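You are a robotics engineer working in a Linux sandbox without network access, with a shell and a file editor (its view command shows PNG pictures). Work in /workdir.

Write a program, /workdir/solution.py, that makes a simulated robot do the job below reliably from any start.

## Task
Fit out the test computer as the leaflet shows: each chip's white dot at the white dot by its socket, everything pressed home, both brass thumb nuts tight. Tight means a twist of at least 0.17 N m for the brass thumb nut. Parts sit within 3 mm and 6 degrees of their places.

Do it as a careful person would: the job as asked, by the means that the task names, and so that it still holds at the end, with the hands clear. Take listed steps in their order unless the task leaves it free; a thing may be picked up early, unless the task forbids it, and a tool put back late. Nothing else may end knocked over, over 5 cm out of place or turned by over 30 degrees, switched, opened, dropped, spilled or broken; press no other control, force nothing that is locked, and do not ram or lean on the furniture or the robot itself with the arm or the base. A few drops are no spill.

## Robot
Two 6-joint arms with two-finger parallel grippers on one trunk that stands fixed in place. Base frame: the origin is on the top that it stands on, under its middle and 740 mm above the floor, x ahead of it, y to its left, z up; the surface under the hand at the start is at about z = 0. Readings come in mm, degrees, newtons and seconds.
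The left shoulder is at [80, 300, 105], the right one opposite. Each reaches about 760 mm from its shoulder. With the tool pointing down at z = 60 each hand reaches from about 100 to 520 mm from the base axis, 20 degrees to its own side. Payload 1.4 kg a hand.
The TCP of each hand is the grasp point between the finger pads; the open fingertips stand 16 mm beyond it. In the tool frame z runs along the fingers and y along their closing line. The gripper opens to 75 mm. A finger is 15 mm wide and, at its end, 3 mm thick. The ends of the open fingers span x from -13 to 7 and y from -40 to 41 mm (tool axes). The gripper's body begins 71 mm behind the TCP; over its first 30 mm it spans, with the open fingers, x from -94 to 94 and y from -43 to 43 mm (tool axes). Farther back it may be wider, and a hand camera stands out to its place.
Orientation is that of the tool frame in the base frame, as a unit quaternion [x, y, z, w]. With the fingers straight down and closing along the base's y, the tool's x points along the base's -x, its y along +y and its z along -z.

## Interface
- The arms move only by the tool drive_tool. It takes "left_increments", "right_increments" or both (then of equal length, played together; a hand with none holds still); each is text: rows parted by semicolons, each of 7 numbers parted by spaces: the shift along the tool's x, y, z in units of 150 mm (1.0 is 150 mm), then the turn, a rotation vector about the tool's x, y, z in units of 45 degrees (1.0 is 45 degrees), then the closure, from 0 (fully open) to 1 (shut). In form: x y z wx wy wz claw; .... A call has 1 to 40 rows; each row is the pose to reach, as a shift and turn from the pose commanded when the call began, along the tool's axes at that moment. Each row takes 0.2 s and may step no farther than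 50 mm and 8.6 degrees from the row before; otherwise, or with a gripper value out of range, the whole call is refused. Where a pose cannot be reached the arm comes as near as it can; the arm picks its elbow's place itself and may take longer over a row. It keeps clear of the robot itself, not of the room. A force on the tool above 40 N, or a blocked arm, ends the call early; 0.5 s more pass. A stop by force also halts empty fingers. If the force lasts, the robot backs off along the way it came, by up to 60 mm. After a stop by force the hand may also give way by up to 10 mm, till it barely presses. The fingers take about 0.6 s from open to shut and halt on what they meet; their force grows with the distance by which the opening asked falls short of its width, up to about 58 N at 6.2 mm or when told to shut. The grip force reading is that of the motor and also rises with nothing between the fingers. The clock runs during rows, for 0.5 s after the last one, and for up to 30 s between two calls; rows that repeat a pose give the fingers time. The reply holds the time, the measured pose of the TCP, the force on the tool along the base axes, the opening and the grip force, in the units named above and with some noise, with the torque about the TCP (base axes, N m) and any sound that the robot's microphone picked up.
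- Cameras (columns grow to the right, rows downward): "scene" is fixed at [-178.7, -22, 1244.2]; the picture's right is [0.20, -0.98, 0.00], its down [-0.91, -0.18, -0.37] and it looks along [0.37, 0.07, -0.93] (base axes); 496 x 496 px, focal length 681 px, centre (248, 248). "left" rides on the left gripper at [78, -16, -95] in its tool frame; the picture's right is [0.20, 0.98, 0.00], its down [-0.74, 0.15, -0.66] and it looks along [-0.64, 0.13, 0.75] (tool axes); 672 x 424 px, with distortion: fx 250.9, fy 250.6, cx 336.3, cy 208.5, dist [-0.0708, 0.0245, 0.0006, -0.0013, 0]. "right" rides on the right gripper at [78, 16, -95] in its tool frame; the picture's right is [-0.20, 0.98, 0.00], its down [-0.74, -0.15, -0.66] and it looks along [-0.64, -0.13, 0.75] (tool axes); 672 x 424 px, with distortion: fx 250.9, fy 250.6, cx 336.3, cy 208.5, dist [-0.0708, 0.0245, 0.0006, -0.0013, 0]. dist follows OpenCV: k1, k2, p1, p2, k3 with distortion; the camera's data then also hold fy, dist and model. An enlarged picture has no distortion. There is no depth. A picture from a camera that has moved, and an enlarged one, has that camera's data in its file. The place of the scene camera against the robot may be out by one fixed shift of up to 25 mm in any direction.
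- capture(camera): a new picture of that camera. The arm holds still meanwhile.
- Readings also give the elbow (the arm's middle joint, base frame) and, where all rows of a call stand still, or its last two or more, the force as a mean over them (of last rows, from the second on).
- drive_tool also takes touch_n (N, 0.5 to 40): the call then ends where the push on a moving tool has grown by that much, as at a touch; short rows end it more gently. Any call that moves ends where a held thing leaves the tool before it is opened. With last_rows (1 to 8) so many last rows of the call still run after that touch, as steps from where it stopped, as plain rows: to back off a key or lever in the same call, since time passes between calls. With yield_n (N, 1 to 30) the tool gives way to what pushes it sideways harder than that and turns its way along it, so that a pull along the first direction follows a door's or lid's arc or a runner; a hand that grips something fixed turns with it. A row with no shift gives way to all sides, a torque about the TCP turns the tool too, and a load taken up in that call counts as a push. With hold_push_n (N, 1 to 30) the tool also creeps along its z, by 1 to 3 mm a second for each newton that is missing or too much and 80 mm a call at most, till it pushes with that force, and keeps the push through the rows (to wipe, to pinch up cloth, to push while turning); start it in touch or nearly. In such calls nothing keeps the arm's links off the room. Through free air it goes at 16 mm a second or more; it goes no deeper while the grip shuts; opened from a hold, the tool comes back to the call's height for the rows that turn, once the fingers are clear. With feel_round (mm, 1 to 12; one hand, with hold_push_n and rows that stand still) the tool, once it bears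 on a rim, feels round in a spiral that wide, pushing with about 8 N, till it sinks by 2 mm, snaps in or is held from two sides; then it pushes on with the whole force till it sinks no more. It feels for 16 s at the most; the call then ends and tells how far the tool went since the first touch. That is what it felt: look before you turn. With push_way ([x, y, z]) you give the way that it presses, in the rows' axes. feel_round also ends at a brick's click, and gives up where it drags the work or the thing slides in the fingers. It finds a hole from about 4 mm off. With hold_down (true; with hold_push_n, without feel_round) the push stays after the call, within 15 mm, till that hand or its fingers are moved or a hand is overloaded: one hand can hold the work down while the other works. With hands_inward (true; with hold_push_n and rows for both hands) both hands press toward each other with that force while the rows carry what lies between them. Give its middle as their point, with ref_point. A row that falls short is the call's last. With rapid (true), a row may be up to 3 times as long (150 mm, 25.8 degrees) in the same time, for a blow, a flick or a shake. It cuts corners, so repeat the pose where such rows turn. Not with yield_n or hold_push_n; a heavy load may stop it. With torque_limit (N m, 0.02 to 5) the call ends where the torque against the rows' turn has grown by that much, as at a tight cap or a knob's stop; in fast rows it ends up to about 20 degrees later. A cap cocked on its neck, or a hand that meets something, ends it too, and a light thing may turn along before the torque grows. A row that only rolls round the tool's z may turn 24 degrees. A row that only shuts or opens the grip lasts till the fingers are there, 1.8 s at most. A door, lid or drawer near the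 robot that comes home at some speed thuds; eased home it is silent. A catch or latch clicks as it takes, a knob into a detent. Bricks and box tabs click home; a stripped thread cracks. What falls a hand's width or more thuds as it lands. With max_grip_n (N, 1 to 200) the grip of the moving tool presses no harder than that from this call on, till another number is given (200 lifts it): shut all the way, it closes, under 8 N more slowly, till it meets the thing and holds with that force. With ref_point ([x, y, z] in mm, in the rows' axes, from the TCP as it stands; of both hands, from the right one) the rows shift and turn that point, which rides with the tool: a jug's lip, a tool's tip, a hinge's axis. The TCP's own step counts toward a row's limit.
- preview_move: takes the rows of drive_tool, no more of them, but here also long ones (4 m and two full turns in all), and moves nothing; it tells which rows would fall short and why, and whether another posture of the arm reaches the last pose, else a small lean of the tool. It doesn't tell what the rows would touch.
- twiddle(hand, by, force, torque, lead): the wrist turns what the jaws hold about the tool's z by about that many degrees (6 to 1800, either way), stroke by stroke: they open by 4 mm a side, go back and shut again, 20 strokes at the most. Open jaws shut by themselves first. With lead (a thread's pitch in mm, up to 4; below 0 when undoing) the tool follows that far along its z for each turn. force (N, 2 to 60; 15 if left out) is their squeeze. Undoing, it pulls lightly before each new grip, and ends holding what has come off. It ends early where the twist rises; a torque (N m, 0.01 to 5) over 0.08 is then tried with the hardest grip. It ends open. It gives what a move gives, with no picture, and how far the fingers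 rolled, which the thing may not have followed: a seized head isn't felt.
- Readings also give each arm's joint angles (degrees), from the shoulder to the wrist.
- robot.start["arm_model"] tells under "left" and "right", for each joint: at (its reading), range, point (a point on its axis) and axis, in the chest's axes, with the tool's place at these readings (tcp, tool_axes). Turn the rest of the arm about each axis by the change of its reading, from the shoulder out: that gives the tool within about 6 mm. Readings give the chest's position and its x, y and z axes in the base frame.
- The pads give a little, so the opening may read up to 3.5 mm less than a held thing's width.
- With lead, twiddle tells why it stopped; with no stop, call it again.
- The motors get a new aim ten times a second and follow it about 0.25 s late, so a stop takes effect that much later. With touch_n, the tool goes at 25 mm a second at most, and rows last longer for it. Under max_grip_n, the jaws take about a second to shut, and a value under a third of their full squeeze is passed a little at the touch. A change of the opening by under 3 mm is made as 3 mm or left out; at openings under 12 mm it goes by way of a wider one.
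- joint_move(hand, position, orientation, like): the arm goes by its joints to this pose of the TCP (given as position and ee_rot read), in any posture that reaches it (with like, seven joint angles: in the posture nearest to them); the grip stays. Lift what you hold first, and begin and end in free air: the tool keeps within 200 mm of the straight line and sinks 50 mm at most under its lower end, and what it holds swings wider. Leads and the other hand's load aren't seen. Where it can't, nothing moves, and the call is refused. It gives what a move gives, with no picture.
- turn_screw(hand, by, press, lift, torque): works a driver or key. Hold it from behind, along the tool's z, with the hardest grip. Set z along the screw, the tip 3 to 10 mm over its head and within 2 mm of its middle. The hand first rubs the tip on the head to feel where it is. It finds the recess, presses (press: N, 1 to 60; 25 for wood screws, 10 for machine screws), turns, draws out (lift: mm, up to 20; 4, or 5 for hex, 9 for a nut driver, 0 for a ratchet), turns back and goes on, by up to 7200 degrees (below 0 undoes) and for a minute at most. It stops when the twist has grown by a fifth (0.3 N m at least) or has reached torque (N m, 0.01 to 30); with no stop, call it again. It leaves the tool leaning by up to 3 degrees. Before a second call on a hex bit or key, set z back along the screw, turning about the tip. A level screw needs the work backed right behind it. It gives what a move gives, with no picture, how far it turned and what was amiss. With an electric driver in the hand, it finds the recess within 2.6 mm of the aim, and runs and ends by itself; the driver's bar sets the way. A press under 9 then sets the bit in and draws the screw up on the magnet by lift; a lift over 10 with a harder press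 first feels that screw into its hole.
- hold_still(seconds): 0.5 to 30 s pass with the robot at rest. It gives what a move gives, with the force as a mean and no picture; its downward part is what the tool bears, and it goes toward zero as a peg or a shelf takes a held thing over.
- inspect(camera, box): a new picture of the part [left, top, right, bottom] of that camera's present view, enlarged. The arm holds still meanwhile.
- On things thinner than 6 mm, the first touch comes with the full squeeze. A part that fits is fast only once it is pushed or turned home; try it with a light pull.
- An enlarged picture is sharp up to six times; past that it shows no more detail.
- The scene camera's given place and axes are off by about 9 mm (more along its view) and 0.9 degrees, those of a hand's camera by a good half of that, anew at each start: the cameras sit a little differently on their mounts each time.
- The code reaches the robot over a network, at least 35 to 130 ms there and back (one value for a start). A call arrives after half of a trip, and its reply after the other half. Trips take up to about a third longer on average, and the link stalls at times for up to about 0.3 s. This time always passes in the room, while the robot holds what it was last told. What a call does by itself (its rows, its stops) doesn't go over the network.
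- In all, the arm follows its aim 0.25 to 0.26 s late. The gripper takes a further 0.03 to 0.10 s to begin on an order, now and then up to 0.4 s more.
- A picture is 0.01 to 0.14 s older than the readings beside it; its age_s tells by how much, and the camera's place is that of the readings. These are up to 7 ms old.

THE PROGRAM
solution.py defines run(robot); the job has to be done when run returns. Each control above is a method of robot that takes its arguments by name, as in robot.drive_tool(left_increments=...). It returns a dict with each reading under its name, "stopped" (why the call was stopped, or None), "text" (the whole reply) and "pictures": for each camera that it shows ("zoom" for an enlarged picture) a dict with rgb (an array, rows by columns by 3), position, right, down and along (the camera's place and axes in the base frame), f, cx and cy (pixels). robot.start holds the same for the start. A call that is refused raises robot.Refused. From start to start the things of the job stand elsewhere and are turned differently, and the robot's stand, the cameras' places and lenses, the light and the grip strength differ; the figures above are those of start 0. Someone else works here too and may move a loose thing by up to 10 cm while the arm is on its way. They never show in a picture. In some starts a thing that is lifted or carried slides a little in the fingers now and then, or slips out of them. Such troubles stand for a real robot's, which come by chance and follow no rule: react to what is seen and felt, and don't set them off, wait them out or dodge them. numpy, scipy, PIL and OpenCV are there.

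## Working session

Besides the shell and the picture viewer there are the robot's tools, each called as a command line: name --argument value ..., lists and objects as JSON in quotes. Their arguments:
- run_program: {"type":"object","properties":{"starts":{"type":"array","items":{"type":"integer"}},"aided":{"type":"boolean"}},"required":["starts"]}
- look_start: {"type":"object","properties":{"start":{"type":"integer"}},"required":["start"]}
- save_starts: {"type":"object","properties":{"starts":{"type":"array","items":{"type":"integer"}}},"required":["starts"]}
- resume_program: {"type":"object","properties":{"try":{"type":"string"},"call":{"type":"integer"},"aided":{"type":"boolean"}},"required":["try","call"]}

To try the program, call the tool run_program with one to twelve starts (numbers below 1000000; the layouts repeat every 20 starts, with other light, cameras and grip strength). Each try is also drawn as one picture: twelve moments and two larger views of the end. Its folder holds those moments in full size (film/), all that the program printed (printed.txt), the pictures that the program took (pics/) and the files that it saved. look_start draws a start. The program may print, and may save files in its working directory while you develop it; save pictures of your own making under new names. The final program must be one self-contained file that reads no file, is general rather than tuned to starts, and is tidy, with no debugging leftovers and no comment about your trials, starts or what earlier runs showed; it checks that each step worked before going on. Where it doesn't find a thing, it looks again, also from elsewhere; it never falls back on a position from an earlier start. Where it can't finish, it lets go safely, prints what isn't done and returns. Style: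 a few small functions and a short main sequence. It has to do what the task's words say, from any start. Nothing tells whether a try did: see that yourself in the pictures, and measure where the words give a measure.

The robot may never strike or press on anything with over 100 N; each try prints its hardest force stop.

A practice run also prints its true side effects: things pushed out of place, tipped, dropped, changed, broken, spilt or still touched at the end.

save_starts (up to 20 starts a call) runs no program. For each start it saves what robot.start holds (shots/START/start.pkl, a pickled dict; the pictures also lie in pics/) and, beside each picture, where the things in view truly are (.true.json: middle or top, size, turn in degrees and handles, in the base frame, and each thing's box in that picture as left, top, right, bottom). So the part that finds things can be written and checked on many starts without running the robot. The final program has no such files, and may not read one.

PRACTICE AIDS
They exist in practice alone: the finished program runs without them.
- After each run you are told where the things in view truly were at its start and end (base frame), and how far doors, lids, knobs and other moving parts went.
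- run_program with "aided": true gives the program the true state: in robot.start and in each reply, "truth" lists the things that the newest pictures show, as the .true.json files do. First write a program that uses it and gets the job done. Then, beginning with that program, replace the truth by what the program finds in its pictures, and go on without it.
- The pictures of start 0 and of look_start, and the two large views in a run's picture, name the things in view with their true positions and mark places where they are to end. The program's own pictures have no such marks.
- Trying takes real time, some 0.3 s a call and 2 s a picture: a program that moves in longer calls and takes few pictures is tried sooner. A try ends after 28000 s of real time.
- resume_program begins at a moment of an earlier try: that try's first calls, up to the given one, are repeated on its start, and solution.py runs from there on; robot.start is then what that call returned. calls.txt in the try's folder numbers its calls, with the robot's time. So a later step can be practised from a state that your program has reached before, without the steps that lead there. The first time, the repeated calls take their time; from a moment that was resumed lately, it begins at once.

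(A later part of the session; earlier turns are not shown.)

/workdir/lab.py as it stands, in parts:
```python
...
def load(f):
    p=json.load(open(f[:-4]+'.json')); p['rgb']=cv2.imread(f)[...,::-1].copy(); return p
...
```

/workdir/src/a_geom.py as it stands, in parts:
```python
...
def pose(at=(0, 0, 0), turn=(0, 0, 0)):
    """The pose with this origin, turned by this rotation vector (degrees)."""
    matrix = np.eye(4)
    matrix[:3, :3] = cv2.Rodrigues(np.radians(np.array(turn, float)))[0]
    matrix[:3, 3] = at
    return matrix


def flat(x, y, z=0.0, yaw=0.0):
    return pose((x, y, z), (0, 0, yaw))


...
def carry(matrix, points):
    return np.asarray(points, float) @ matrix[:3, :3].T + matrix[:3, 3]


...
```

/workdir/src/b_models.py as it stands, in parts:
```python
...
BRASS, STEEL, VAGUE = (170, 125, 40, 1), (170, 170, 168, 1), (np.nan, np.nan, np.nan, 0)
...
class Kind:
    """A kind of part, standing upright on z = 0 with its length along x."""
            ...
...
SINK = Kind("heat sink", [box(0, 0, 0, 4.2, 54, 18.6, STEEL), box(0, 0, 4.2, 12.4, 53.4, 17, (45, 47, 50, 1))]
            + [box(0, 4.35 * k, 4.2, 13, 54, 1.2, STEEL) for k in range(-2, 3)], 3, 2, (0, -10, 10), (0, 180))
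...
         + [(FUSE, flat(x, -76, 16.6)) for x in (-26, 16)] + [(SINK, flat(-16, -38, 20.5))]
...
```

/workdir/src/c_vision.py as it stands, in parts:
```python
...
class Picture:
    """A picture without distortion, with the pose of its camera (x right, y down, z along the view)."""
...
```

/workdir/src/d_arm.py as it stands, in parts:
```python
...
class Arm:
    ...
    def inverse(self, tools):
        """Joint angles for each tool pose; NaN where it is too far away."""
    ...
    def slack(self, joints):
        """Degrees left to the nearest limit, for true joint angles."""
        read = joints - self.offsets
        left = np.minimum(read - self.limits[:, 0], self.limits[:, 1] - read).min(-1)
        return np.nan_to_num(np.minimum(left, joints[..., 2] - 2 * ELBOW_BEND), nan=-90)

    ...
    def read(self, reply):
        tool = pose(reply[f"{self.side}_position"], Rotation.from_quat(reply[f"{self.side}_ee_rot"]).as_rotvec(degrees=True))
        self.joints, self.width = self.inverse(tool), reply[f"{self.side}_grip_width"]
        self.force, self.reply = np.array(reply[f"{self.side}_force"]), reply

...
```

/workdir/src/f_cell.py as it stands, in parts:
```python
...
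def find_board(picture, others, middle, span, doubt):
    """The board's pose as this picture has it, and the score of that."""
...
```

View /workdir/v/a.png

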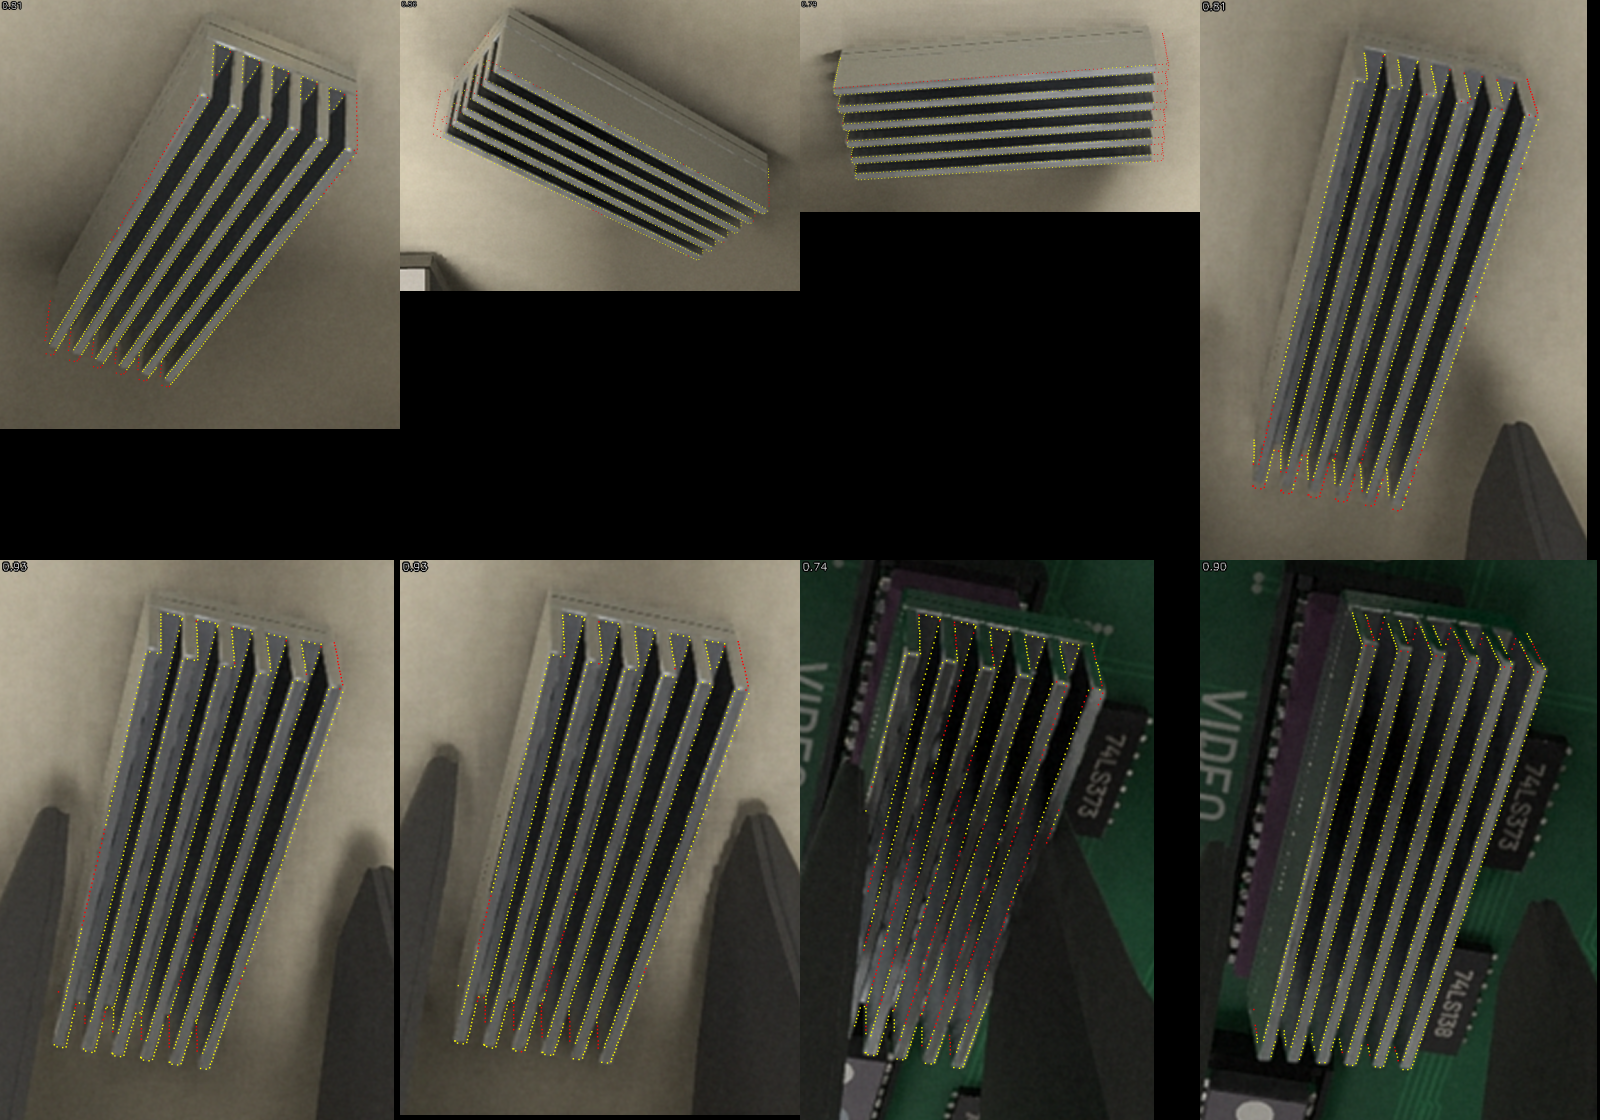

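```bash
cd /workdir; python - <<'E'
s=open('src/b_models.py').read()
a=s.index('SINK = Kind('); b=s.index('MEMORY = Kind(')
s=s[:a]+'''SINK = Kind("heat sink", [box(0, 0, 0, 3.7, 53.8, 19.1, VAGUE), box(0, 0, 3.7, 4.9, 53.7, 19, STEEL)]
            + [box(0, 3.52 * (k - 2.5), 4.9, 12.9, 53.7, 1.4, STEEL) for k in range(6)], 3, 2.5, (0, -10, 10), (0, 180))
'''+s[b:]
s=s.replace("flat(-16, -38, 20.5)","flat(-16, -38, 21.3)")
open('src/b_models.py','w').write(s)
E
cat > t19.py <<'E'
from dev import *
class R: pass
for st in range(20):
    r=R(); r.start=pickle.load(open(f'shots/{st}/start.pkl','rb')); arms=[Arm(r,s) for s in('left','right')]
    B=find_board(Picture(r.start['pictures']['scene']),[],(300,100),450,(10,10,.3,.1,.1,4))[1]; line=f'{st:2d} {B[:2,3].round()} '
    for v in (-3,95):
        for arm in arms:
            res=[]
            for tilt in (0,10,20):
                T=np.array([B@flat(-55,v,106,y)@pose(turn=(0,180+tilt,0))@flat(0,0,-16) for y in range(0,720,5)]); ok=arm.slack(arm.inverse(T))>2
                best=run=0
                for o in ok: run=run+1 if o else 0; best=max(best,run)
                res.append(best*5)
            line+=f' | v{v} {arm.side[0]} r={abs(complex(*carry(B,(-55,v,0))[:2])-arm.foot):.0f} {res}'
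    print(line)
E
python t19.py
```

```text
 0 [294.  35.]  | v-3 l r=313 [250, 90, 65] | v-3 r r=454 [0, 20, 30] | v95 l r=391 [75, 45, 45] | v95 r r=510 [0, 0, 10]
 1 [310. 346.]  | v-3 l r=267 [250, 260, 75] | v-3 r r=744 [0, 0, 0] | v95 l r=359 [245, 60, 55] | v95 r r=781 [0, 0, 0]
 2 [300. 203.]  | v-3 l r=240 [255, 265, 85] | v-3 r r=606 [0, 0, 0] | v95 l r=337 [250, 70, 55] | v95 r r=651 [0, 0, 0]
 3 [319. 324.]  | v-3 l r=268 [250, 260, 75] | v-3 r r=725 [0, 0, 0] | v95 l r=363 [245, 60, 50] | v95 r r=766 [0, 0, 0]
 4 [321.  29.]  | v-3 l r=336 [245, 75, 60] | v-3 r r=462 [0, 15, 25] | v95 l r=415 [40, 35, 40] | v95 r r=525 [0, 0, 5]
 5 [320.  10.]  | v-3 l r=349 [245, 70, 55] | v-3 r r=447 [0, 25, 30] | v95 l r=428 [20, 30, 30] | v95 r r=509 [0, 0, 10]
 6 [323.  36.]  | v-3 l r=333 [245, 75, 60] | v-3 r r=469 [0, 15, 25] | v95 l r=414 [40, 40, 40] | v95 r r=530 [0, 0, 5]
 7 [298.  47.]  | v-3 l r=306 [250, 95, 70] | v-3 r r=464 [0, 15, 25] | v95 l r=384 [90, 50, 45] | v95 r r=523 [0, 0, 5]
 8 [305. 214.]  | v-3 l r=244 [250, 260, 85] | v-3 r r=618 [0, 0, 0] | v95 l r=342 [245, 70, 60] | v95 r r=663 [0, 0, 0]
 9 [311.  25.]  | v-3 l r=331 [250, 80, 60] | v-3 r r=453 [0, 20, 30] | v95 l r=409 [45, 40, 40] | v95 r r=514 [0, 0, 10]
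10 [323. 351.]  | v-3 l r=280 [250, 125, 75] | v-3 r r=752 [0, 0, 0] | v95 l r=373 [245, 55, 50] | v95 r r=793 [0, 0, 0]
11 [279. 137.]  | v-3 l r=241 [250, 265, 85] | v-3 r r=538 [0, 0, 0] | v95 l r=332 [245, 75, 60] | v95 r r=585 [0, 0, 0]
12 [305.  15.]  | v-3 l r=334 [245, 75, 60] | v-3 r r=442 [0, 25, 30] | v95 l r=411 [45, 40, 40] | v95 r r=502 [0, 0, 10]
13 [315.  46.]  | v-3 l r=321 [245, 85, 60] | v-3 r r=474 [0, 10, 20] | v95 l r=403 [55, 45, 40] | v95 r r=532 [0, 0, 5]
14 [321. 296.]  | v-3 l r=262 [245, 265, 80] | v-3 r r=699 [0, 0, 0] | v95 l r=359 [245, 60, 50] | v95 r r=743 [0, 0, 0]
15 [324. 320.]  | v-3 l r=271 [245, 265, 80] | v-3 r r=723 [0, 0, 0] | v95 l r=367 [245, 60, 50] | v95 r r=765 [0, 0, 0]
16 [308.  28.]  | v-3 l r=327 [250, 80, 60] | v-3 r r=454 [0, 20, 25] | v95 l r=405 [50, 40, 40] | v95 r r=515 [0, 0, 10]
17 [326. 187.]  | v-3 l r=268 [250, 260, 80] | v-3 r r=601 [0, 0, 0] | v95 l r=364 [245, 60, 50] | v95 r r=652 [0, 0, 0]
18 [323. 349.]  | v-3 l r=280 [250, 120, 75] | v-3 r r=751 [0, 0, 0] | v95 l r=373 [245, 55, 50] | v95 r r=790 [0, 0, 0]
19 [292. 293.]  | v-3 l r=234 [250, 265, 90] | v-3 r r=687 [0, 0, 0] | v95 l r=330 [245, 80, 60] | v95 r r=726 [0, 0, 0]
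```

```bash
cd /workdir; ls; wc -l src/*.py core.py dev.py solution.py; cat solution.py
```

```text
FY.pkl
__pycache__
ba.py
ba_board.py
ba_finger.py
boards.pkl
cal6.pkl
core.py
dev.py
kin.py
lab.py
mont.py
montage.py
o1.py
pics
runs
shots
solution.py
src
start0
t1.py
t10.py
t11.py
t12.py
t13.py
t14.py
t15.py
t16.py
t17.py
t18.py
t19.py
t2.py
t3.py
t4.py
t5.py
t6.py
t7.py
t8.py
t9.py
truths.py
v
x_views.py
  116 src/a_geom.py
  117 src/b_models.py
  220 src/c_vision.py
  160 src/d_arm.py
   97 src/e_plan.py
  129 src/f_cell.py
  114 src/g_handle.py
   32 core.py
  135 dev.py
   24 solution.py
 1144 total
import sys; sys.path.insert(0,'/workdir')
from dev import *
def body(robot):
    cell=parts6(resume(robot,'020_start6',56))
    for pi,si,name in ((2,2,'rom'),(1,1,'video'),(4,4,'clock'),(5,7,'sink')):
        part=cell.parts[pi]; seat=cell.board.pose@SEATS[si][1]; arm,grip,seat=plan(cell,part,seat); log('PLAN',part.kind.name,arm.side,gap(np.eye(4),grip))
        pick(cell,arm,part,grip); checkpoint()
        if name=='sink': side_view(cell,arm,name)
        cell.travel(arm,arm.inverse(raised(seat,part.kind.depth+14)@inv(part.in_hand)))
        line_up(cell,arm,seat,part.kind.depth+4); around=carry(seat, list(itertools.product((-45, 45), (-30, 30), (0,)))); held=inv(arm.tool)@part.pose; checkpoint()
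        at=lambda:gap(seat,arm.tool@held)
        arm.slide((0,0,-part.kind.depth-4-4),2); log('down',at(),arm.force,truth(name)[-1:])
        q0=arm.inverse(arm.told)
        for n in (8,12,16,20,25,30):
            arm.drive(arm.sweep([q0+arm.strain((0,0,-n),part.in_hand[:3,3])],4)); log('push',n,at(),arm.force,arm.reply[arm.side+'_wrist_torque'])
        arm.drive(arm.sweep([q0],10)); log('relaxed',at(),arm.force)
        see_held(cell,arm,sight(cell,arm,cell.board,around)); log('left',gap(seat,part.pose),truth(name)); q1=arm.joints
        for n in (3,6) if name=='video' else (3,5,7,9,12,15,20):
            arm.drive(arm.sweep([q1+arm.strain((0,0,n),part.in_hand[:3,3])],4)); log('pull',n,at(),arm.force)
            if at()[2]>7: break
        arm.drive(arm.sweep([q0],4))
        arm.grip(part.kind.width+12); arm.slide((0,0,30)); arm.held=None; part.pose=seat
        p=sight(cell,arm,cell.board,around); f=G['fit'](p,[part],arm.hand(p)+cell.things(part),(.5,.3,2,1,1,.3),None,6); log('pressed',gap(seat,f.motion@seat),truth(name))
def run(robot): harness(robot,body)
```

```bash
cd /workdir; cat src/a_geom.py src/b_models.py
```

```text
"""Fits out the test computer: chips, fuses, heat sink, memory, cards, clamp bar and thumb nuts.

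Every thing is a small set of coloured convex solids. Poses are found by laying the edges of these
solids over a picture; the same fits calibrate the arms and steer each part into its seat.
Lengths are in mm; poses are 4 x 4 matrices in the base frame, with the table top at z = 0.
"""
import functools
import itertools
from dataclasses import dataclass, field

import cv2
import numpy as np
from numpy.linalg import inv, norm
from scipy.optimize import least_squares
from scipy.spatial import ConvexHull
from scipy.spatial.transform import Rotation


# ---------------------------------------------------------------- poses

def pose(at=(0, 0, 0), turn=(0, 0, 0)):
    """The pose with this origin, turned by this rotation vector (degrees)."""
    matrix = np.eye(4)
    matrix[:3, :3] = cv2.Rodrigues(np.radians(np.array(turn, float)))[0]
    matrix[:3, 3] = at
    return matrix


def flat(x, y, z=0.0, yaw=0.0):
    return pose((x, y, z), (0, 0, yaw))


def turn_of(matrix):
    return Rotation.from_matrix(matrix[:3, :3]).as_rotvec(degrees=True)


def heading(vector):
    return np.degrees(np.arctan2(vector[1], vector[0]))


def carry(matrix, points):
    return np.asarray(points, float) @ matrix[:3, :3].T + matrix[:3, 3]


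def between(a, b, share):
    step = inv(a) @ b
    return a @ pose(share * step[:3, 3], share * turn_of(step))


def raised(matrix, height):
    return flat(0, 0, height) @ matrix


def gap(a, b):
    """Shift and turn from pose a to pose b, along the base axes."""
    return np.r_[b[:3, 3] - a[:3, 3], turn_of(b @ inv(a))]


def nudged(matrix, step):
    """The pose shifted and turned about its own origin, along the base axes."""
    moved = pose(turn=step[3:]) @ matrix
    moved[:3, 3] = matrix[:3, 3] + step[:3]
    return moved


# ---------------------------------------------------------------- shapes

def box(x, y, low, high, length, width, paint):
    return np.array([(x + i * length / 2, y + j * width / 2, z)
                     for i in (-1, 1) for j in (-1, 1) for z in (low, high)]), paint


def drum(x, y, low, high, across, paint, sides=16):
    angles = np.arange(sides) * 2 * np.pi / sides
    return np.array([(x + across / 2 * np.cos(a), y + across / 2 * np.sin(a), z)
                     for a in angles for z in (low, high)]), paint


class Shape:
    """Convex solids, held as their planes and as points along their edges."""

    def __init__(self, solids, spacing=1.0):
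        self.corners = [corners for corners, _ in solids]
        self.paints = np.array([paint for _, paint in solids], float)
        self.bounds = np.array([(c.min(0), c.max(0)) for c in self.corners])
        self.planes, samples = [], []
        for index, corners in enumerate(self.corners):
            hull = ConvexHull(corners)
            self.planes.append(np.unique(hull.equations.round(5), axis=0))
            for facet, side in np.argwhere(hull.neighbors > np.arange(len(hull.neighbors))[:, None]):
                one, other = hull.equations[[facet, hull.neighbors[facet, side]]]
                if one[:3] @ other[:3] < 0.9999:
                    a, b = corners[np.delete(hull.simplices[facet], side)]
                    count = int(norm(b - a) / spacing + 0.6)
                    samples += [np.r_[a + (b - a) * (k + 0.5) / count, (b - a) / norm(b - a), one, other, index]
                                for k in range(count)]
        samples = np.random.default_rng(0).permutation(samples)
        self.points, self.tangents, self.faces = samples[:, :3], samples[:, 3:6], samples[:, 6:14].reshape(-1, 2, 4)
        self.owner = samples[:, 14].astype(int)


def skin(solids, spacing):
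    """Points all over these solids, about that far apart."""
    points = []
    for corners, _ in solids:
        for a, b, c in corners[ConvexHull(corners).simplices]:
            count = int(2 * max(norm(b - a), norm(c - a), norm(c - b)) / spacing) + 1
            points += [a + ((b - a) * i + (c - a) * j) / count for i in range(count + 1) for j in range(count + 1 - i)]
    points = np.array(points)
    return points[np.unique(np.rint(points / spacing), axis=0, return_index=True)[1]]


@dataclass(eq=False)
class Thing:
    shape: Shape
    pose: np.ndarray


# A paint is red, green, blue and shine. Shiny faces may look light or dark; vague ones give no edges.
TABLE, GREEN, BLACK, WHITE = (200, 190, 160, 0), (45, 125, 80, 0), (50, 50, 52, 0), (230, 228, 220, 0)
GREY, SLATE, MAUVE, PLUM = (165, 168, 176, 0), (85, 92, 105, 0), (115, 105, 120, 0), (125, 58, 110, 0)
RED, YELLOW, BLUE, VIOLET = (180, 50, 45, 0), (205, 165, 45, 0), (50, 80, 160, 0), (145, 60, 165, 0)
BRASS, STEEL, VAGUE = (170, 125, 40, 1), (170, 170, 168, 1), (np.nan, np.nan, np.nan, 0)

PCB = 13.6
SOCKETS = [(-88, -38, 53), (-16, -38, 53), (46, -38, 38), (97, -38, 38), (-92, -78, 33)]
BOARD = Shape(
    [box(0, 0, 0, 8, 254, 210, SLATE), box(0, 0, 12, PCB, 246, 202, GREEN)]
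    + [box(x, y, PCB, 18.7, length, 19.4, BLACK) for x, y, length in SOCKETS]
    + [drum(x - length / 2 - 3.8, y, PCB, PCB + 0.1, 5.2, WHITE) for x, y, length in SOCKETS]
    + [box(x, -76, PCB, 23, 22, 8, BLACK) for x in (-26, 16)]
    + [box(68, 14 + 24 * k, PCB, 21.5, 92.3, 7.6, WHITE) for k in range(4)]
    + [box(-55, 20 + 26 * k, PCB, 25.4, 78, 9, BLACK) for k in range(3)]
    + [box(-8, 20 + 26 * k, PCB, PCB + 0.1, 10, 8, colour) for k, colour in enumerate((BLUE, YELLOW, RED))]
    + [box(x, y, PCB, 16, 19, 6, BLACK) for x, y in
       ((-100, -12), (-18, -14), (14, -14), (52, -14), (92, -14), (56, -66), (56, -80))]
    + [drum(x, y, PCB, 25, 8, BLUE) for x, y in ((88, -68), (102, -68), (95, -82))]
    + [drum(-55, y, PCB, 86, 10, (120, 115, 35, 1), 6) for y in (-3, 95)]
    + [drum(-55, y, 86, 101, 5.8, STEEL) for y in (-3, 95)], 1.2)

WALL, LEAFLET, NEIGHBOUR = -420, 203, 385
ROOM = Shape([box(WALL - 200, 0, -1, 900, 400, 1600, WHITE), box(NEIGHBOUR + 300, 30, 0, 55, 600, 400, WHITE)]
             + [box(0, LEAFLET + 200 + 10 * k, 0, 19 * (k + 1), 440, 400, WHITE) for k in range(15)], 100)
STANDS = Shape([drum(0, 0, 0, 90, 96, BLACK), drum(0, 0, 0, 900, 56, BLACK)] + [box(58, y, 0, 3, 72, 200, BLACK) for y in (-300, 300)]
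               + [drum(60, y, 0, 140, 84, BLACK) for y in (-300, 300)], 100)

# Cuts through a finger, from its tip up: z, front and back x, inner y, outer y at the front and at the back.
FINGER_CUTS = [(16, 7, -5.1, 0, 2.9, 2.3), (-10.6, 6.8, -28.4, 0.8, 7.7, 2.3),
               (-49.9, 6.8, -63.9, 3.3, 24, 24), (-60, 5.1, -97, 4.7, 24.1, 24.1)]


def finger(side):
    cuts = [[(front, side * inner, z), (back, side * inner, z), (front, side * thick, z), (back, side * thin, z)]
            for z, front, back, inner, thick, thin in FINGER_CUTS]
    return [(np.array(low + high), BLACK) for low, high in zip(cuts, cuts[1:])]


PALM = [box(-42, 0, -100, -66, 106, 92, VAGUE)]
WRIST = [drum(-44, 0, -170, -100, 60, BLACK, 8), box(40, 0, -126, -112, 110, 44, BLACK), box(86, 0, -127, -94, 32, 56, BLACK)]
FINGERS = {side: Shape(finger(side)) for side in (-1, 1)}
PALM_SHAPE = Shape([box(-42, 0, -100, -57, 112, 140, VAGUE)], 20)
CLUTTER = Shape([box(0, -60, 0, 28, 800, 520, GREY), box(255, 30, 0, 78, 210, 260, GREY)], 100)

TRAY = Shape([box(0, 0, 0, 4, 124, 201, GREY)] + [box(0, -71 + 45 * k, 4, 14, 120, 12.4, BLACK) for k in range(3)]
             + [box(x, 63, 4, 13, 22, 7, GREY) for x in (-28, 28)], 1.5)
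RACK = Shape([box(0, 0, 0, 6, 124, 223, GREY)] + [box(0, -95 + 28 * k, 6, 15, 96, 8, GREY) for k in range(4)]
             + [box(0, 25 + 34 * k, 6, 21, 108, 10, GREY) for k in range(3)], 1.5)


@dataclass(eq=False)
class Kind:
    """A kind of part, standing upright on z = 0 with its length along x."""
    name: str
    solids: list
    bite: float         # height of the fingertips when it is gripped
    depth: float        # how far it sinks into its seat
    offsets: tuple = (0,)
    turns: tuple = (0,)

    def __post_init__(self):
        self.shape, self.skin = Shape(self.solids, 0.7), skin(self.solids, 2.5)
        self.height = self.shape.bounds[:, 1, 2].max()
        gripped = self.shape.bounds[self.shape.bounds[:, 1, 2] > self.bite, :, 1]
        self.width, self.middle = np.ptp(gripped), (gripped.min() + gripped.max()) / 2


def chip(name, length, top, paint, *marks):
    solids = [box(0, 0, 2.5, top, length, 13.7, paint), drum(3.4 - length / 2, 0, top, top + 0.05, 5.2, WHITE), *marks]
    pins = [box(0, y, 0, 6, length - 1.5, 1, VAGUE) for y in (-7.4, 7.4)]
    return Kind(name, solids + pins, 3.8, 2.5, (0, -length / 5, length / 5))


def card(name, paint):
    chips = [box(x, -2.1, z - 4.4, z + 4.4, length, 2.6, VAGUE)
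             for x, z, length in ((-26, 39, 34), (21, 39, 19), (-30, 23, 19), (-2, 23, 19), (28, 23, 24))]
    solids = [box(0, 0, 7.2, 68, 100, 1.6, paint), box(0, 0, 0, 7.2, 68, 1.6, VAGUE)]
    return Kind(name, solids + chips, 50, 7.2, (0, -15, 15, -30, 30))


PROCESSOR, VIDEO = chip("processor", 50.6, 7.6, BLACK), chip("video chip", 50.6, 7.6, PLUM)
ROM = chip("ROM", 35.3, 7.6, MAUVE, drum(-4.1, 0, 7.6, 7.65, 7.5, (165, 180, 190, 0)))
CLOCK = chip("clock chip", 30.2, 12.6, BLUE)
FUSE = Kind("fuse", [box(0, 0, 6.4, 16.7, 18, 4.1, VIOLET), box(0, 0, 16.7, 18.7, 19.1, 5.1, VIOLET)]
            + [box(x, 0, 0, 6.4, 5.4, 0.7, STEEL) for x in (-4.9, 4.9)], 9, 6.4, turns=(0, 180))
SINK = Kind("heat sink", [box(0, 0, 0, 3.7, 53.8, 19.1, VAGUE), box(0, 0, 3.7, 4.9, 53.7, 19, STEEL)]
            + [box(0, 3.52 * (k - 2.5), 4.9, 12.9, 53.7, 1.4, STEEL) for k in range(6)], 3, 2.5, (0, -10, 10), (0, 180))
MEMORY = Kind("memory module", [box(0, 0, 5.2, 24.5, 89, 1.3, GREEN), box(0, 0, 0, 5.2, 74, 1.3, VAGUE)]
              + [box(10.64 * (k - 3.5), -1.9, 9.4, 22.4, 7.5, 2.5, BLACK) for k in range(8)], 11, 5.2, (0, -15, 15))
CARDS = card("red card", RED), card("yellow card", YELLOW), card("blue card", BLUE)
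BAR = Kind("clamp bar", [box(0, 0, 0, 7.8, 118, 18, BLACK)] + [drum(x, 0, 7.8, 7.85, 7, (90, 85, 70, 1)) for x in (-49, 49)],
           1.5, 16, (0, -15, 15), (0, 180))
NUT = Kind("thumb nut", [drum(0, 0, 4.7, 13, 22, BRASS, 24), drum(0, 0, 0, 4.7, 11.4, BRASS), drum(0, 0, 13, 13.05, 6.4, (60, 45, 20, 1))],
           4, 8, turns=tuple(range(0, 360, 15)))

# What goes where on the board, in the leaflet's order.
SEATS = ([(kind, flat(x, y, 16.2)) for kind, (x, y, _) in zip((PROCESSOR, VIDEO, ROM, ROM, CLOCK), SOCKETS)]
         + [(FUSE, flat(x, -76, 16.6)) for x in (-26, 16)] + [(SINK, flat(-16, -38, 21.3))]
         + [(MEMORY, flat(68, 14 + 24 * k, 16.3)) for k in (3, 2, 1, 0)]
         + [(kind, flat(-55, 72 - 26 * k, 18.2)) for k, kind in enumerate(CARDS)]
         + [(BAR, flat(-55, 46, 86, 90))] + [(NUT, flat(-55, y, 94)) for y in (95, -3)])


@dataclass(eq=False)
class Part:
    kind: Kind
    pose: np.ndarray
    holder: Thing = None
    in_hand: np.ndarray = None
    seated: bool = False

    @property
    def shape(self):
        return self.kind.shape
```

```bash
cd /workdir; cat src/c_vision.py
```

```text
# ---------------------------------------------------------------- seeing

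DARK = 20.0


class Picture:
    """A picture without distortion, with the pose of its camera (x right, y down, z along the view)."""

    def __init__(self, data, tint=1.0):
        self.rgb, self.f = data["rgb"], data["f"]
        self.centre = np.array([data["cx"], data["cy"]]) - 0.5
        self.size = np.array(self.rgb.shape[1::-1])
        self.pose = pose(data["position"])
        self.pose[:3, :3] = Rotation.from_matrix(np.array([data["right"], data["down"], data["along"]]).T).as_matrix()
        self.given = self.pose
        self.log = np.log(cv2.GaussianBlur((self.rgb / tint).astype(np.float32), (0, 0), 0.8) + DARK)

    def pixels(self, points):
        local = carry(inv(self.pose), points)
        return self.f * local[..., :2] / np.maximum(local[..., 2:], 1) + self.centre

    def rays(self, pixels):
        return np.c_[(pixels - self.centre) / self.f, np.ones(len(pixels))] @ self.pose[:3, :3].T

    def holds(self, pixels, margin=3):
        return np.all((pixels > margin) & (pixels < self.size - margin), axis=-1)

    def sample(self, pixels):
        return cv2.remap(self.log, pixels.astype(np.float32), None, cv2.INTER_LINEAR, borderMode=cv2.BORDER_REPLICATE)

    def frame(self, points):
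        """A box of the picture's own proportions round these points, which shows up to 4.5 pixels a millimetre."""
        pixels = np.clip(self.pixels(points), 0, self.size)
        least = max(self.f / norm(np.mean(points, 0) - self.pose[:3, 3]) / 4.5, 1 / 6)
        span = self.size * min(max(*(np.ptp(pixels, axis=0) + 16) / self.size, least), 1)
        corner = np.clip((pixels.min(0) + pixels.max(0) - span) / 2, 0, self.size - span)
        return [int(value) for value in (*corner, *(corner + span))]


def cast(picture, pixels, things):
    """Depth, expected colour and shine, and number of the thing that shows at each pixel (-1 for the table)."""
    rays, eye = picture.rays(pixels), picture.pose[:3, 3]
    depth, paint, seen = np.full(len(rays), 1e4), np.tile(np.array(TABLE, float), (len(rays), 1)), np.full(len(rays), -1)
    for number, thing in enumerate(things):
        shape, local, origin = thing.shape, rays @ thing.pose[:3, :3], carry(inv(thing.pose), eye)
        middles, radii = shape.bounds.mean(1) - origin, norm(np.ptp(shape.bounds, axis=1), axis=1) / 2
        near = (middles @ local.T) ** 2 >= np.outer((middles ** 2).sum(1) - radii ** 2, (local ** 2).sum(1))
        for index in np.flatnonzero(near.any(1)):
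            rows, planes = np.flatnonzero(near[index]), shape.planes[index]
            slope = local[rows] @ planes[:, :3].T + 1e-12
            reach = -(planes[:, :3] @ origin + planes[:, 3]) / slope
            enter = np.where(slope < 0, reach, -np.inf)
            first, face = enter.max(1), enter.argmax(1)
            hit = (first > 0) & (first < np.where(slope > 0, reach, np.inf).min(1)) & (first < depth[rows])
            depth[rows[hit]], seen[rows[hit]], paint[rows[hit]] = first[hit], number, shape.paints[index]
            paint[rows[hit], :3] *= 0.55 + 0.45 * np.clip(planes[face[hit], :3] @ thing.pose[2, :3], 0, 1)[:, None]
    return depth, paint, seen


@dataclass
class Edges:
    """Edge points that ought to show: place, direction, the log colours on their two sides, whether they shine,
    and their worth, which is greater where few others run the same way."""
    points: np.ndarray
    tangents: np.ndarray
    before: np.ndarray
    after: np.ndarray
    shiny: np.ndarray
    source: np.ndarray
    worth: np.ndarray


def across(picture, points, tangents):
    pixels = picture.pixels(points)
    along = picture.pixels(points + 0.1 * tangents) - pixels
    return pixels, along[:, ::-1] * [1, -1] / (norm(along, axis=1, keepdims=True) + 1e-9)


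def visible_edges(picture, things, others, most=500):
    points, tangents, source = [], [], []
    for number, thing in enumerate(things):
        shape, eye = thing.shape, carry(inv(thing.pose), picture.pose[:3, 3])
        placed = carry(thing.pose, shape.points)
        rows = np.flatnonzero(((shape.faces @ np.r_[eye, 1]).max(1) > 0) & picture.holds(picture.pixels(placed), 6))
        points.append(placed[rows])
        tangents.append(shape.tangents[rows] @ thing.pose[:3, :3].T)
        source.append(np.c_[np.full(len(rows), number), rows])
    keep = slice(None, None, sum(map(len, points)) // (3 * most) + 1)
    points, tangents, source = (np.concatenate(part)[keep] for part in (points, tangents, source))
    pixels, normals = across(picture, points, tangents)
    depth, paint, _ = cast(picture, np.concatenate([pixels + k * normals for k in (-2.5, -0.3, 0.3, 2.5)]), things + others)
    depth, colour, shiny = depth.reshape(4, -1), np.log(paint[:, :3] + DARK).reshape(4, -1, 3), paint[:, 3].reshape(4, -1).any(0)
    own = carry(inv(picture.pose), points)[:, 2]
    clean = (norm(colour[0] - colour[1], axis=1) < 0.25) & (norm(colour[2] - colour[3], axis=1) < 0.25)
    stands_out = norm(colour[2] - colour[1], axis=1) > np.where(shiny, 0.1, 0.4)
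    shown = (depth[1:3].min(0) > own * (1 - 2 / picture.f) - 0.3) & clean & stands_out
    worth = ((normals[shown] @ normals[shown].T) ** 8).sum(1) ** -0.5
    return Edges(points[shown], tangents[shown], colour[1, shown], colour[2, shown], shiny[shown], source[shown],
                 worth * len(worth) / max(worth.sum(), 1e-9))


def hue(log_colour):
    return log_colour - log_colour.mean(-1, keepdims=True)


def edge_evidence(picture, edges, points, tangents, reach):
    """For each edge point: how well each step across it, out to reach pixels, looks like that edge."""
    pixels, normals = across(picture, points, tangents)
    strip = picture.sample(pixels[:, None] + normals[:, None] * np.arange(-reach - 3, reach + 4)[:, None])
    step = (edges.after - edges.before).astype(np.float32)
    size, plain, hues = norm(step, axis=1, keepdims=True), np.exp(strip), hue(strip)
    slope, jump = (np.where(edges.shiny[:, None], norm(change, axis=2), np.einsum("nsc,nc->ns", change, step / size))
                   for change in (plain[:, 3:-1] - plain[:, 1:-3], strip[:, 5:-1] - strip[:, 1:-5]))
    wrong = (((hues[:, :-6] - hue(edges.before)[:, None]) ** 2).sum(2) + ((hues[:, 6:] - hue(edges.after)[:, None]) ** 2).sum(2))
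    left, middle, right = slope[:, :-2], slope[:, 1:-1], slope[:, 2:]
    peak = (middle > left) & (middle >= right) & (middle > 0)
    offset = np.arange(-reach, reach + 1) + (left - right) / np.minimum(2 * (left - 2 * middle + right), -1e-6)
    strength = np.clip(jump / np.clip(0.5 * size, 0.25, 0.5), 0, 1) ** 2 * np.exp(-wrong / 0.3) * peak
    return pixels, normals, np.where(peak, offset, 0), strength


def best_shift(picture, edges, reach):
    """The shift in the picture, within reach pixels, at which the most edges are met."""
    _, normals, _, strength = edge_evidence(picture, edges, edges.points, edges.tangents, int(1.5 * reach) + 2)
    strength = cv2.dilate(strength.astype(np.float32), np.ones((1, 3 + 2 * (reach // 12)), np.uint8))
    steps = np.linspace(-reach, reach, min(2 * reach + 1, 25))
    shifts = np.array(list(itertools.product(steps, steps)))
    columns = np.rint(normals @ shifts.T).astype(int) + strength.shape[1] // 2
    votes = edges.worth @ np.take_along_axis(strength, columns, 1) * (1 - 0.1 * norm(shifts, axis=1) / reach)
    return shifts[votes.argmax()]


@dataclass
class Fit:
    """A motion, the share of the edges that are then met, their number, and the motion's inverse covariance."""
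    motion: np.ndarray
    score: float = 0.0
    count: int = 0
    weight: np.ndarray = None


def refine(picture, things, others, doubt, frame, step):
    """One descent of fit, from this step on."""
    prior, reach = np.diag(1 / doubt ** 2), 40
    for stage, span in enumerate((40, 12, 16, 10, 7, 5, 4, 3, 3, 2, 2)):
        if stage and span > reach:
            continue
        motion = frame @ pose(step[:3], step[3:]) @ inv(frame)
        if stage in (0, 1, 7):
            edges, base = visible_edges(picture, [Thing(t.shape, motion @ t.pose) for t in things], others), inv(motion)
            if len(edges.points) < 12:
                return Fit(np.eye(4))
        points, tangents = carry(motion @ base, edges.points), edges.tangents @ (motion @ base)[:3, :3].T
        normals, local = across(picture, points, tangents)[1], carry(inv(picture.pose), points)
        pull = np.c_[normals, -(normals * local[:, :2]).sum(1) / local[:, 2]] * picture.f / local[:, 2:]
        pull = pull @ picture.pose[:3, :3].T @ frame[:3, :3]
        slopes = np.c_[pull, np.radians(np.cross(carry(inv(frame), points) - step[:3], pull))]
        if stage == 0:
            reach = int(np.clip(2.5 * np.percentile(norm(slopes * doubt, axis=1), 80), 4, 40))
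        if stage < 2:
            span = min(span, reach)
            offset, strength = normals @ best_shift(picture, edges, span), np.ones(len(points))
        else:
            _, _, offset, strength = edge_evidence(picture, edges, points, tangents, span)
            choice = (strength * np.exp(-0.5 * (offset / (0.7 * span)) ** 2)).argmax(1)[:, None]
            offset, strength = (np.take_along_axis(a, choice, 1)[:, 0] for a in (offset, strength))
        change = np.zeros(6)
        for _ in range(4):
            miss = offset - slopes @ change
            trust = edges.worth * strength / (1 + (miss / (0.3 * span)) ** 2) ** (1 if span > 3 else 2) * min(1, 60 / len(miss)) / (0.25 * span) ** 2
            weight = slopes.T @ (slopes * trust[:, None])
            change = np.linalg.solve(weight + prior, slopes.T @ (offset * trust) - prior @ step)
        step = step + change
    score = np.mean(edges.worth * (strength > 0.2) * (abs(miss) < 1.4)) - 0.002 * step @ prior @ step
    return Fit(frame @ pose(step[:3], step[3:]) @ inv(frame), score, len(miss), weight)


def fit(picture, things, others, doubt, frame=None, tries=1, enough=0.75):
    """The motion that lays things, as one body, over the picture; others may hide them or show behind them.

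    doubt holds how far they may be off, in mm and degrees along the axes of frame (the first one's pose).
    """
    frame, doubt, best = things[0].pose if frame is None else frame, np.array(doubt, float), Fit(np.eye(4))
    for kick in np.random.default_rng(0).normal(size=(tries, 6)) * (np.arange(tries) > 0)[:, None]:
        best = max(best, refine(picture, things, others, doubt, frame, kick * doubt), key=lambda found: found.score)
        if best.score > enough:
            break
    return best


def likeness(log_colours, paint):
    """From 0 to 1: how well these colours can be that paint, in light or shade."""
    difference = log_colours - np.log(np.array(paint[:3], np.float32) + DARK)
    return np.exp(-0.5 * ((hue(difference) ** 2).sum(-1) / 0.25 ** 2 + (difference.mean(-1) / 0.7) ** 2))


def spot(picture, patches, height, middle, span, step, yaws, count):
    """Likely places of a flat thing, best first. Its patches are (x, length, width, paint); it lies within span of middle."""
    grid = np.arange(-span, span, step)
    x, y = np.meshgrid(middle[0] + grid, middle[1] + grid)
    pixels = picture.pixels(np.stack([x, y, np.full_like(x, height)], -1))
    colours, shown = picture.sample(pixels), picture.holds(pixels, 1)
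    likes = [(likeness(colours, paint) * shown).astype(np.float32) for *_, paint in patches]
    size = int(max(abs(at) + length / 2 + width for at, length, width, _ in patches) / step) + 2
    offsets = step * np.add.outer(1j * np.arange(-size, size + 1), np.arange(-size, size + 1))
    scores = np.zeros((len(yaws),) + x.shape, np.float32)
    for score, yaw in zip(scores, yaws):
        local = offsets * np.exp(-1j * np.radians(yaw))
        for like, (at, length, width, _) in zip(likes, patches):
            outside = np.maximum(abs(local.real - at) - length / 2, abs(local.imag) - width / 2)
            core, rim = outside <= 0, (outside > 0) & (outside < max(0.25 * width, 2))
            score += cv2.filter2D(like, -1, (core / core.sum() - 0.7 * rim / rim.sum()).astype(np.float32)) / len(patches)
    best, places = scores.max(0), []
    for _ in range(count):
        peak = np.unravel_index(best.argmax(), best.shape)
        places.append((best[peak], flat(x[peak], y[peak], 0, yaws[scores[:, peak[0], peak[1]].argmax()])))
        best[np.hypot(x - x[peak], y - y[peak]) < 0.7 * patches[0][2]] = -1
    return places
```

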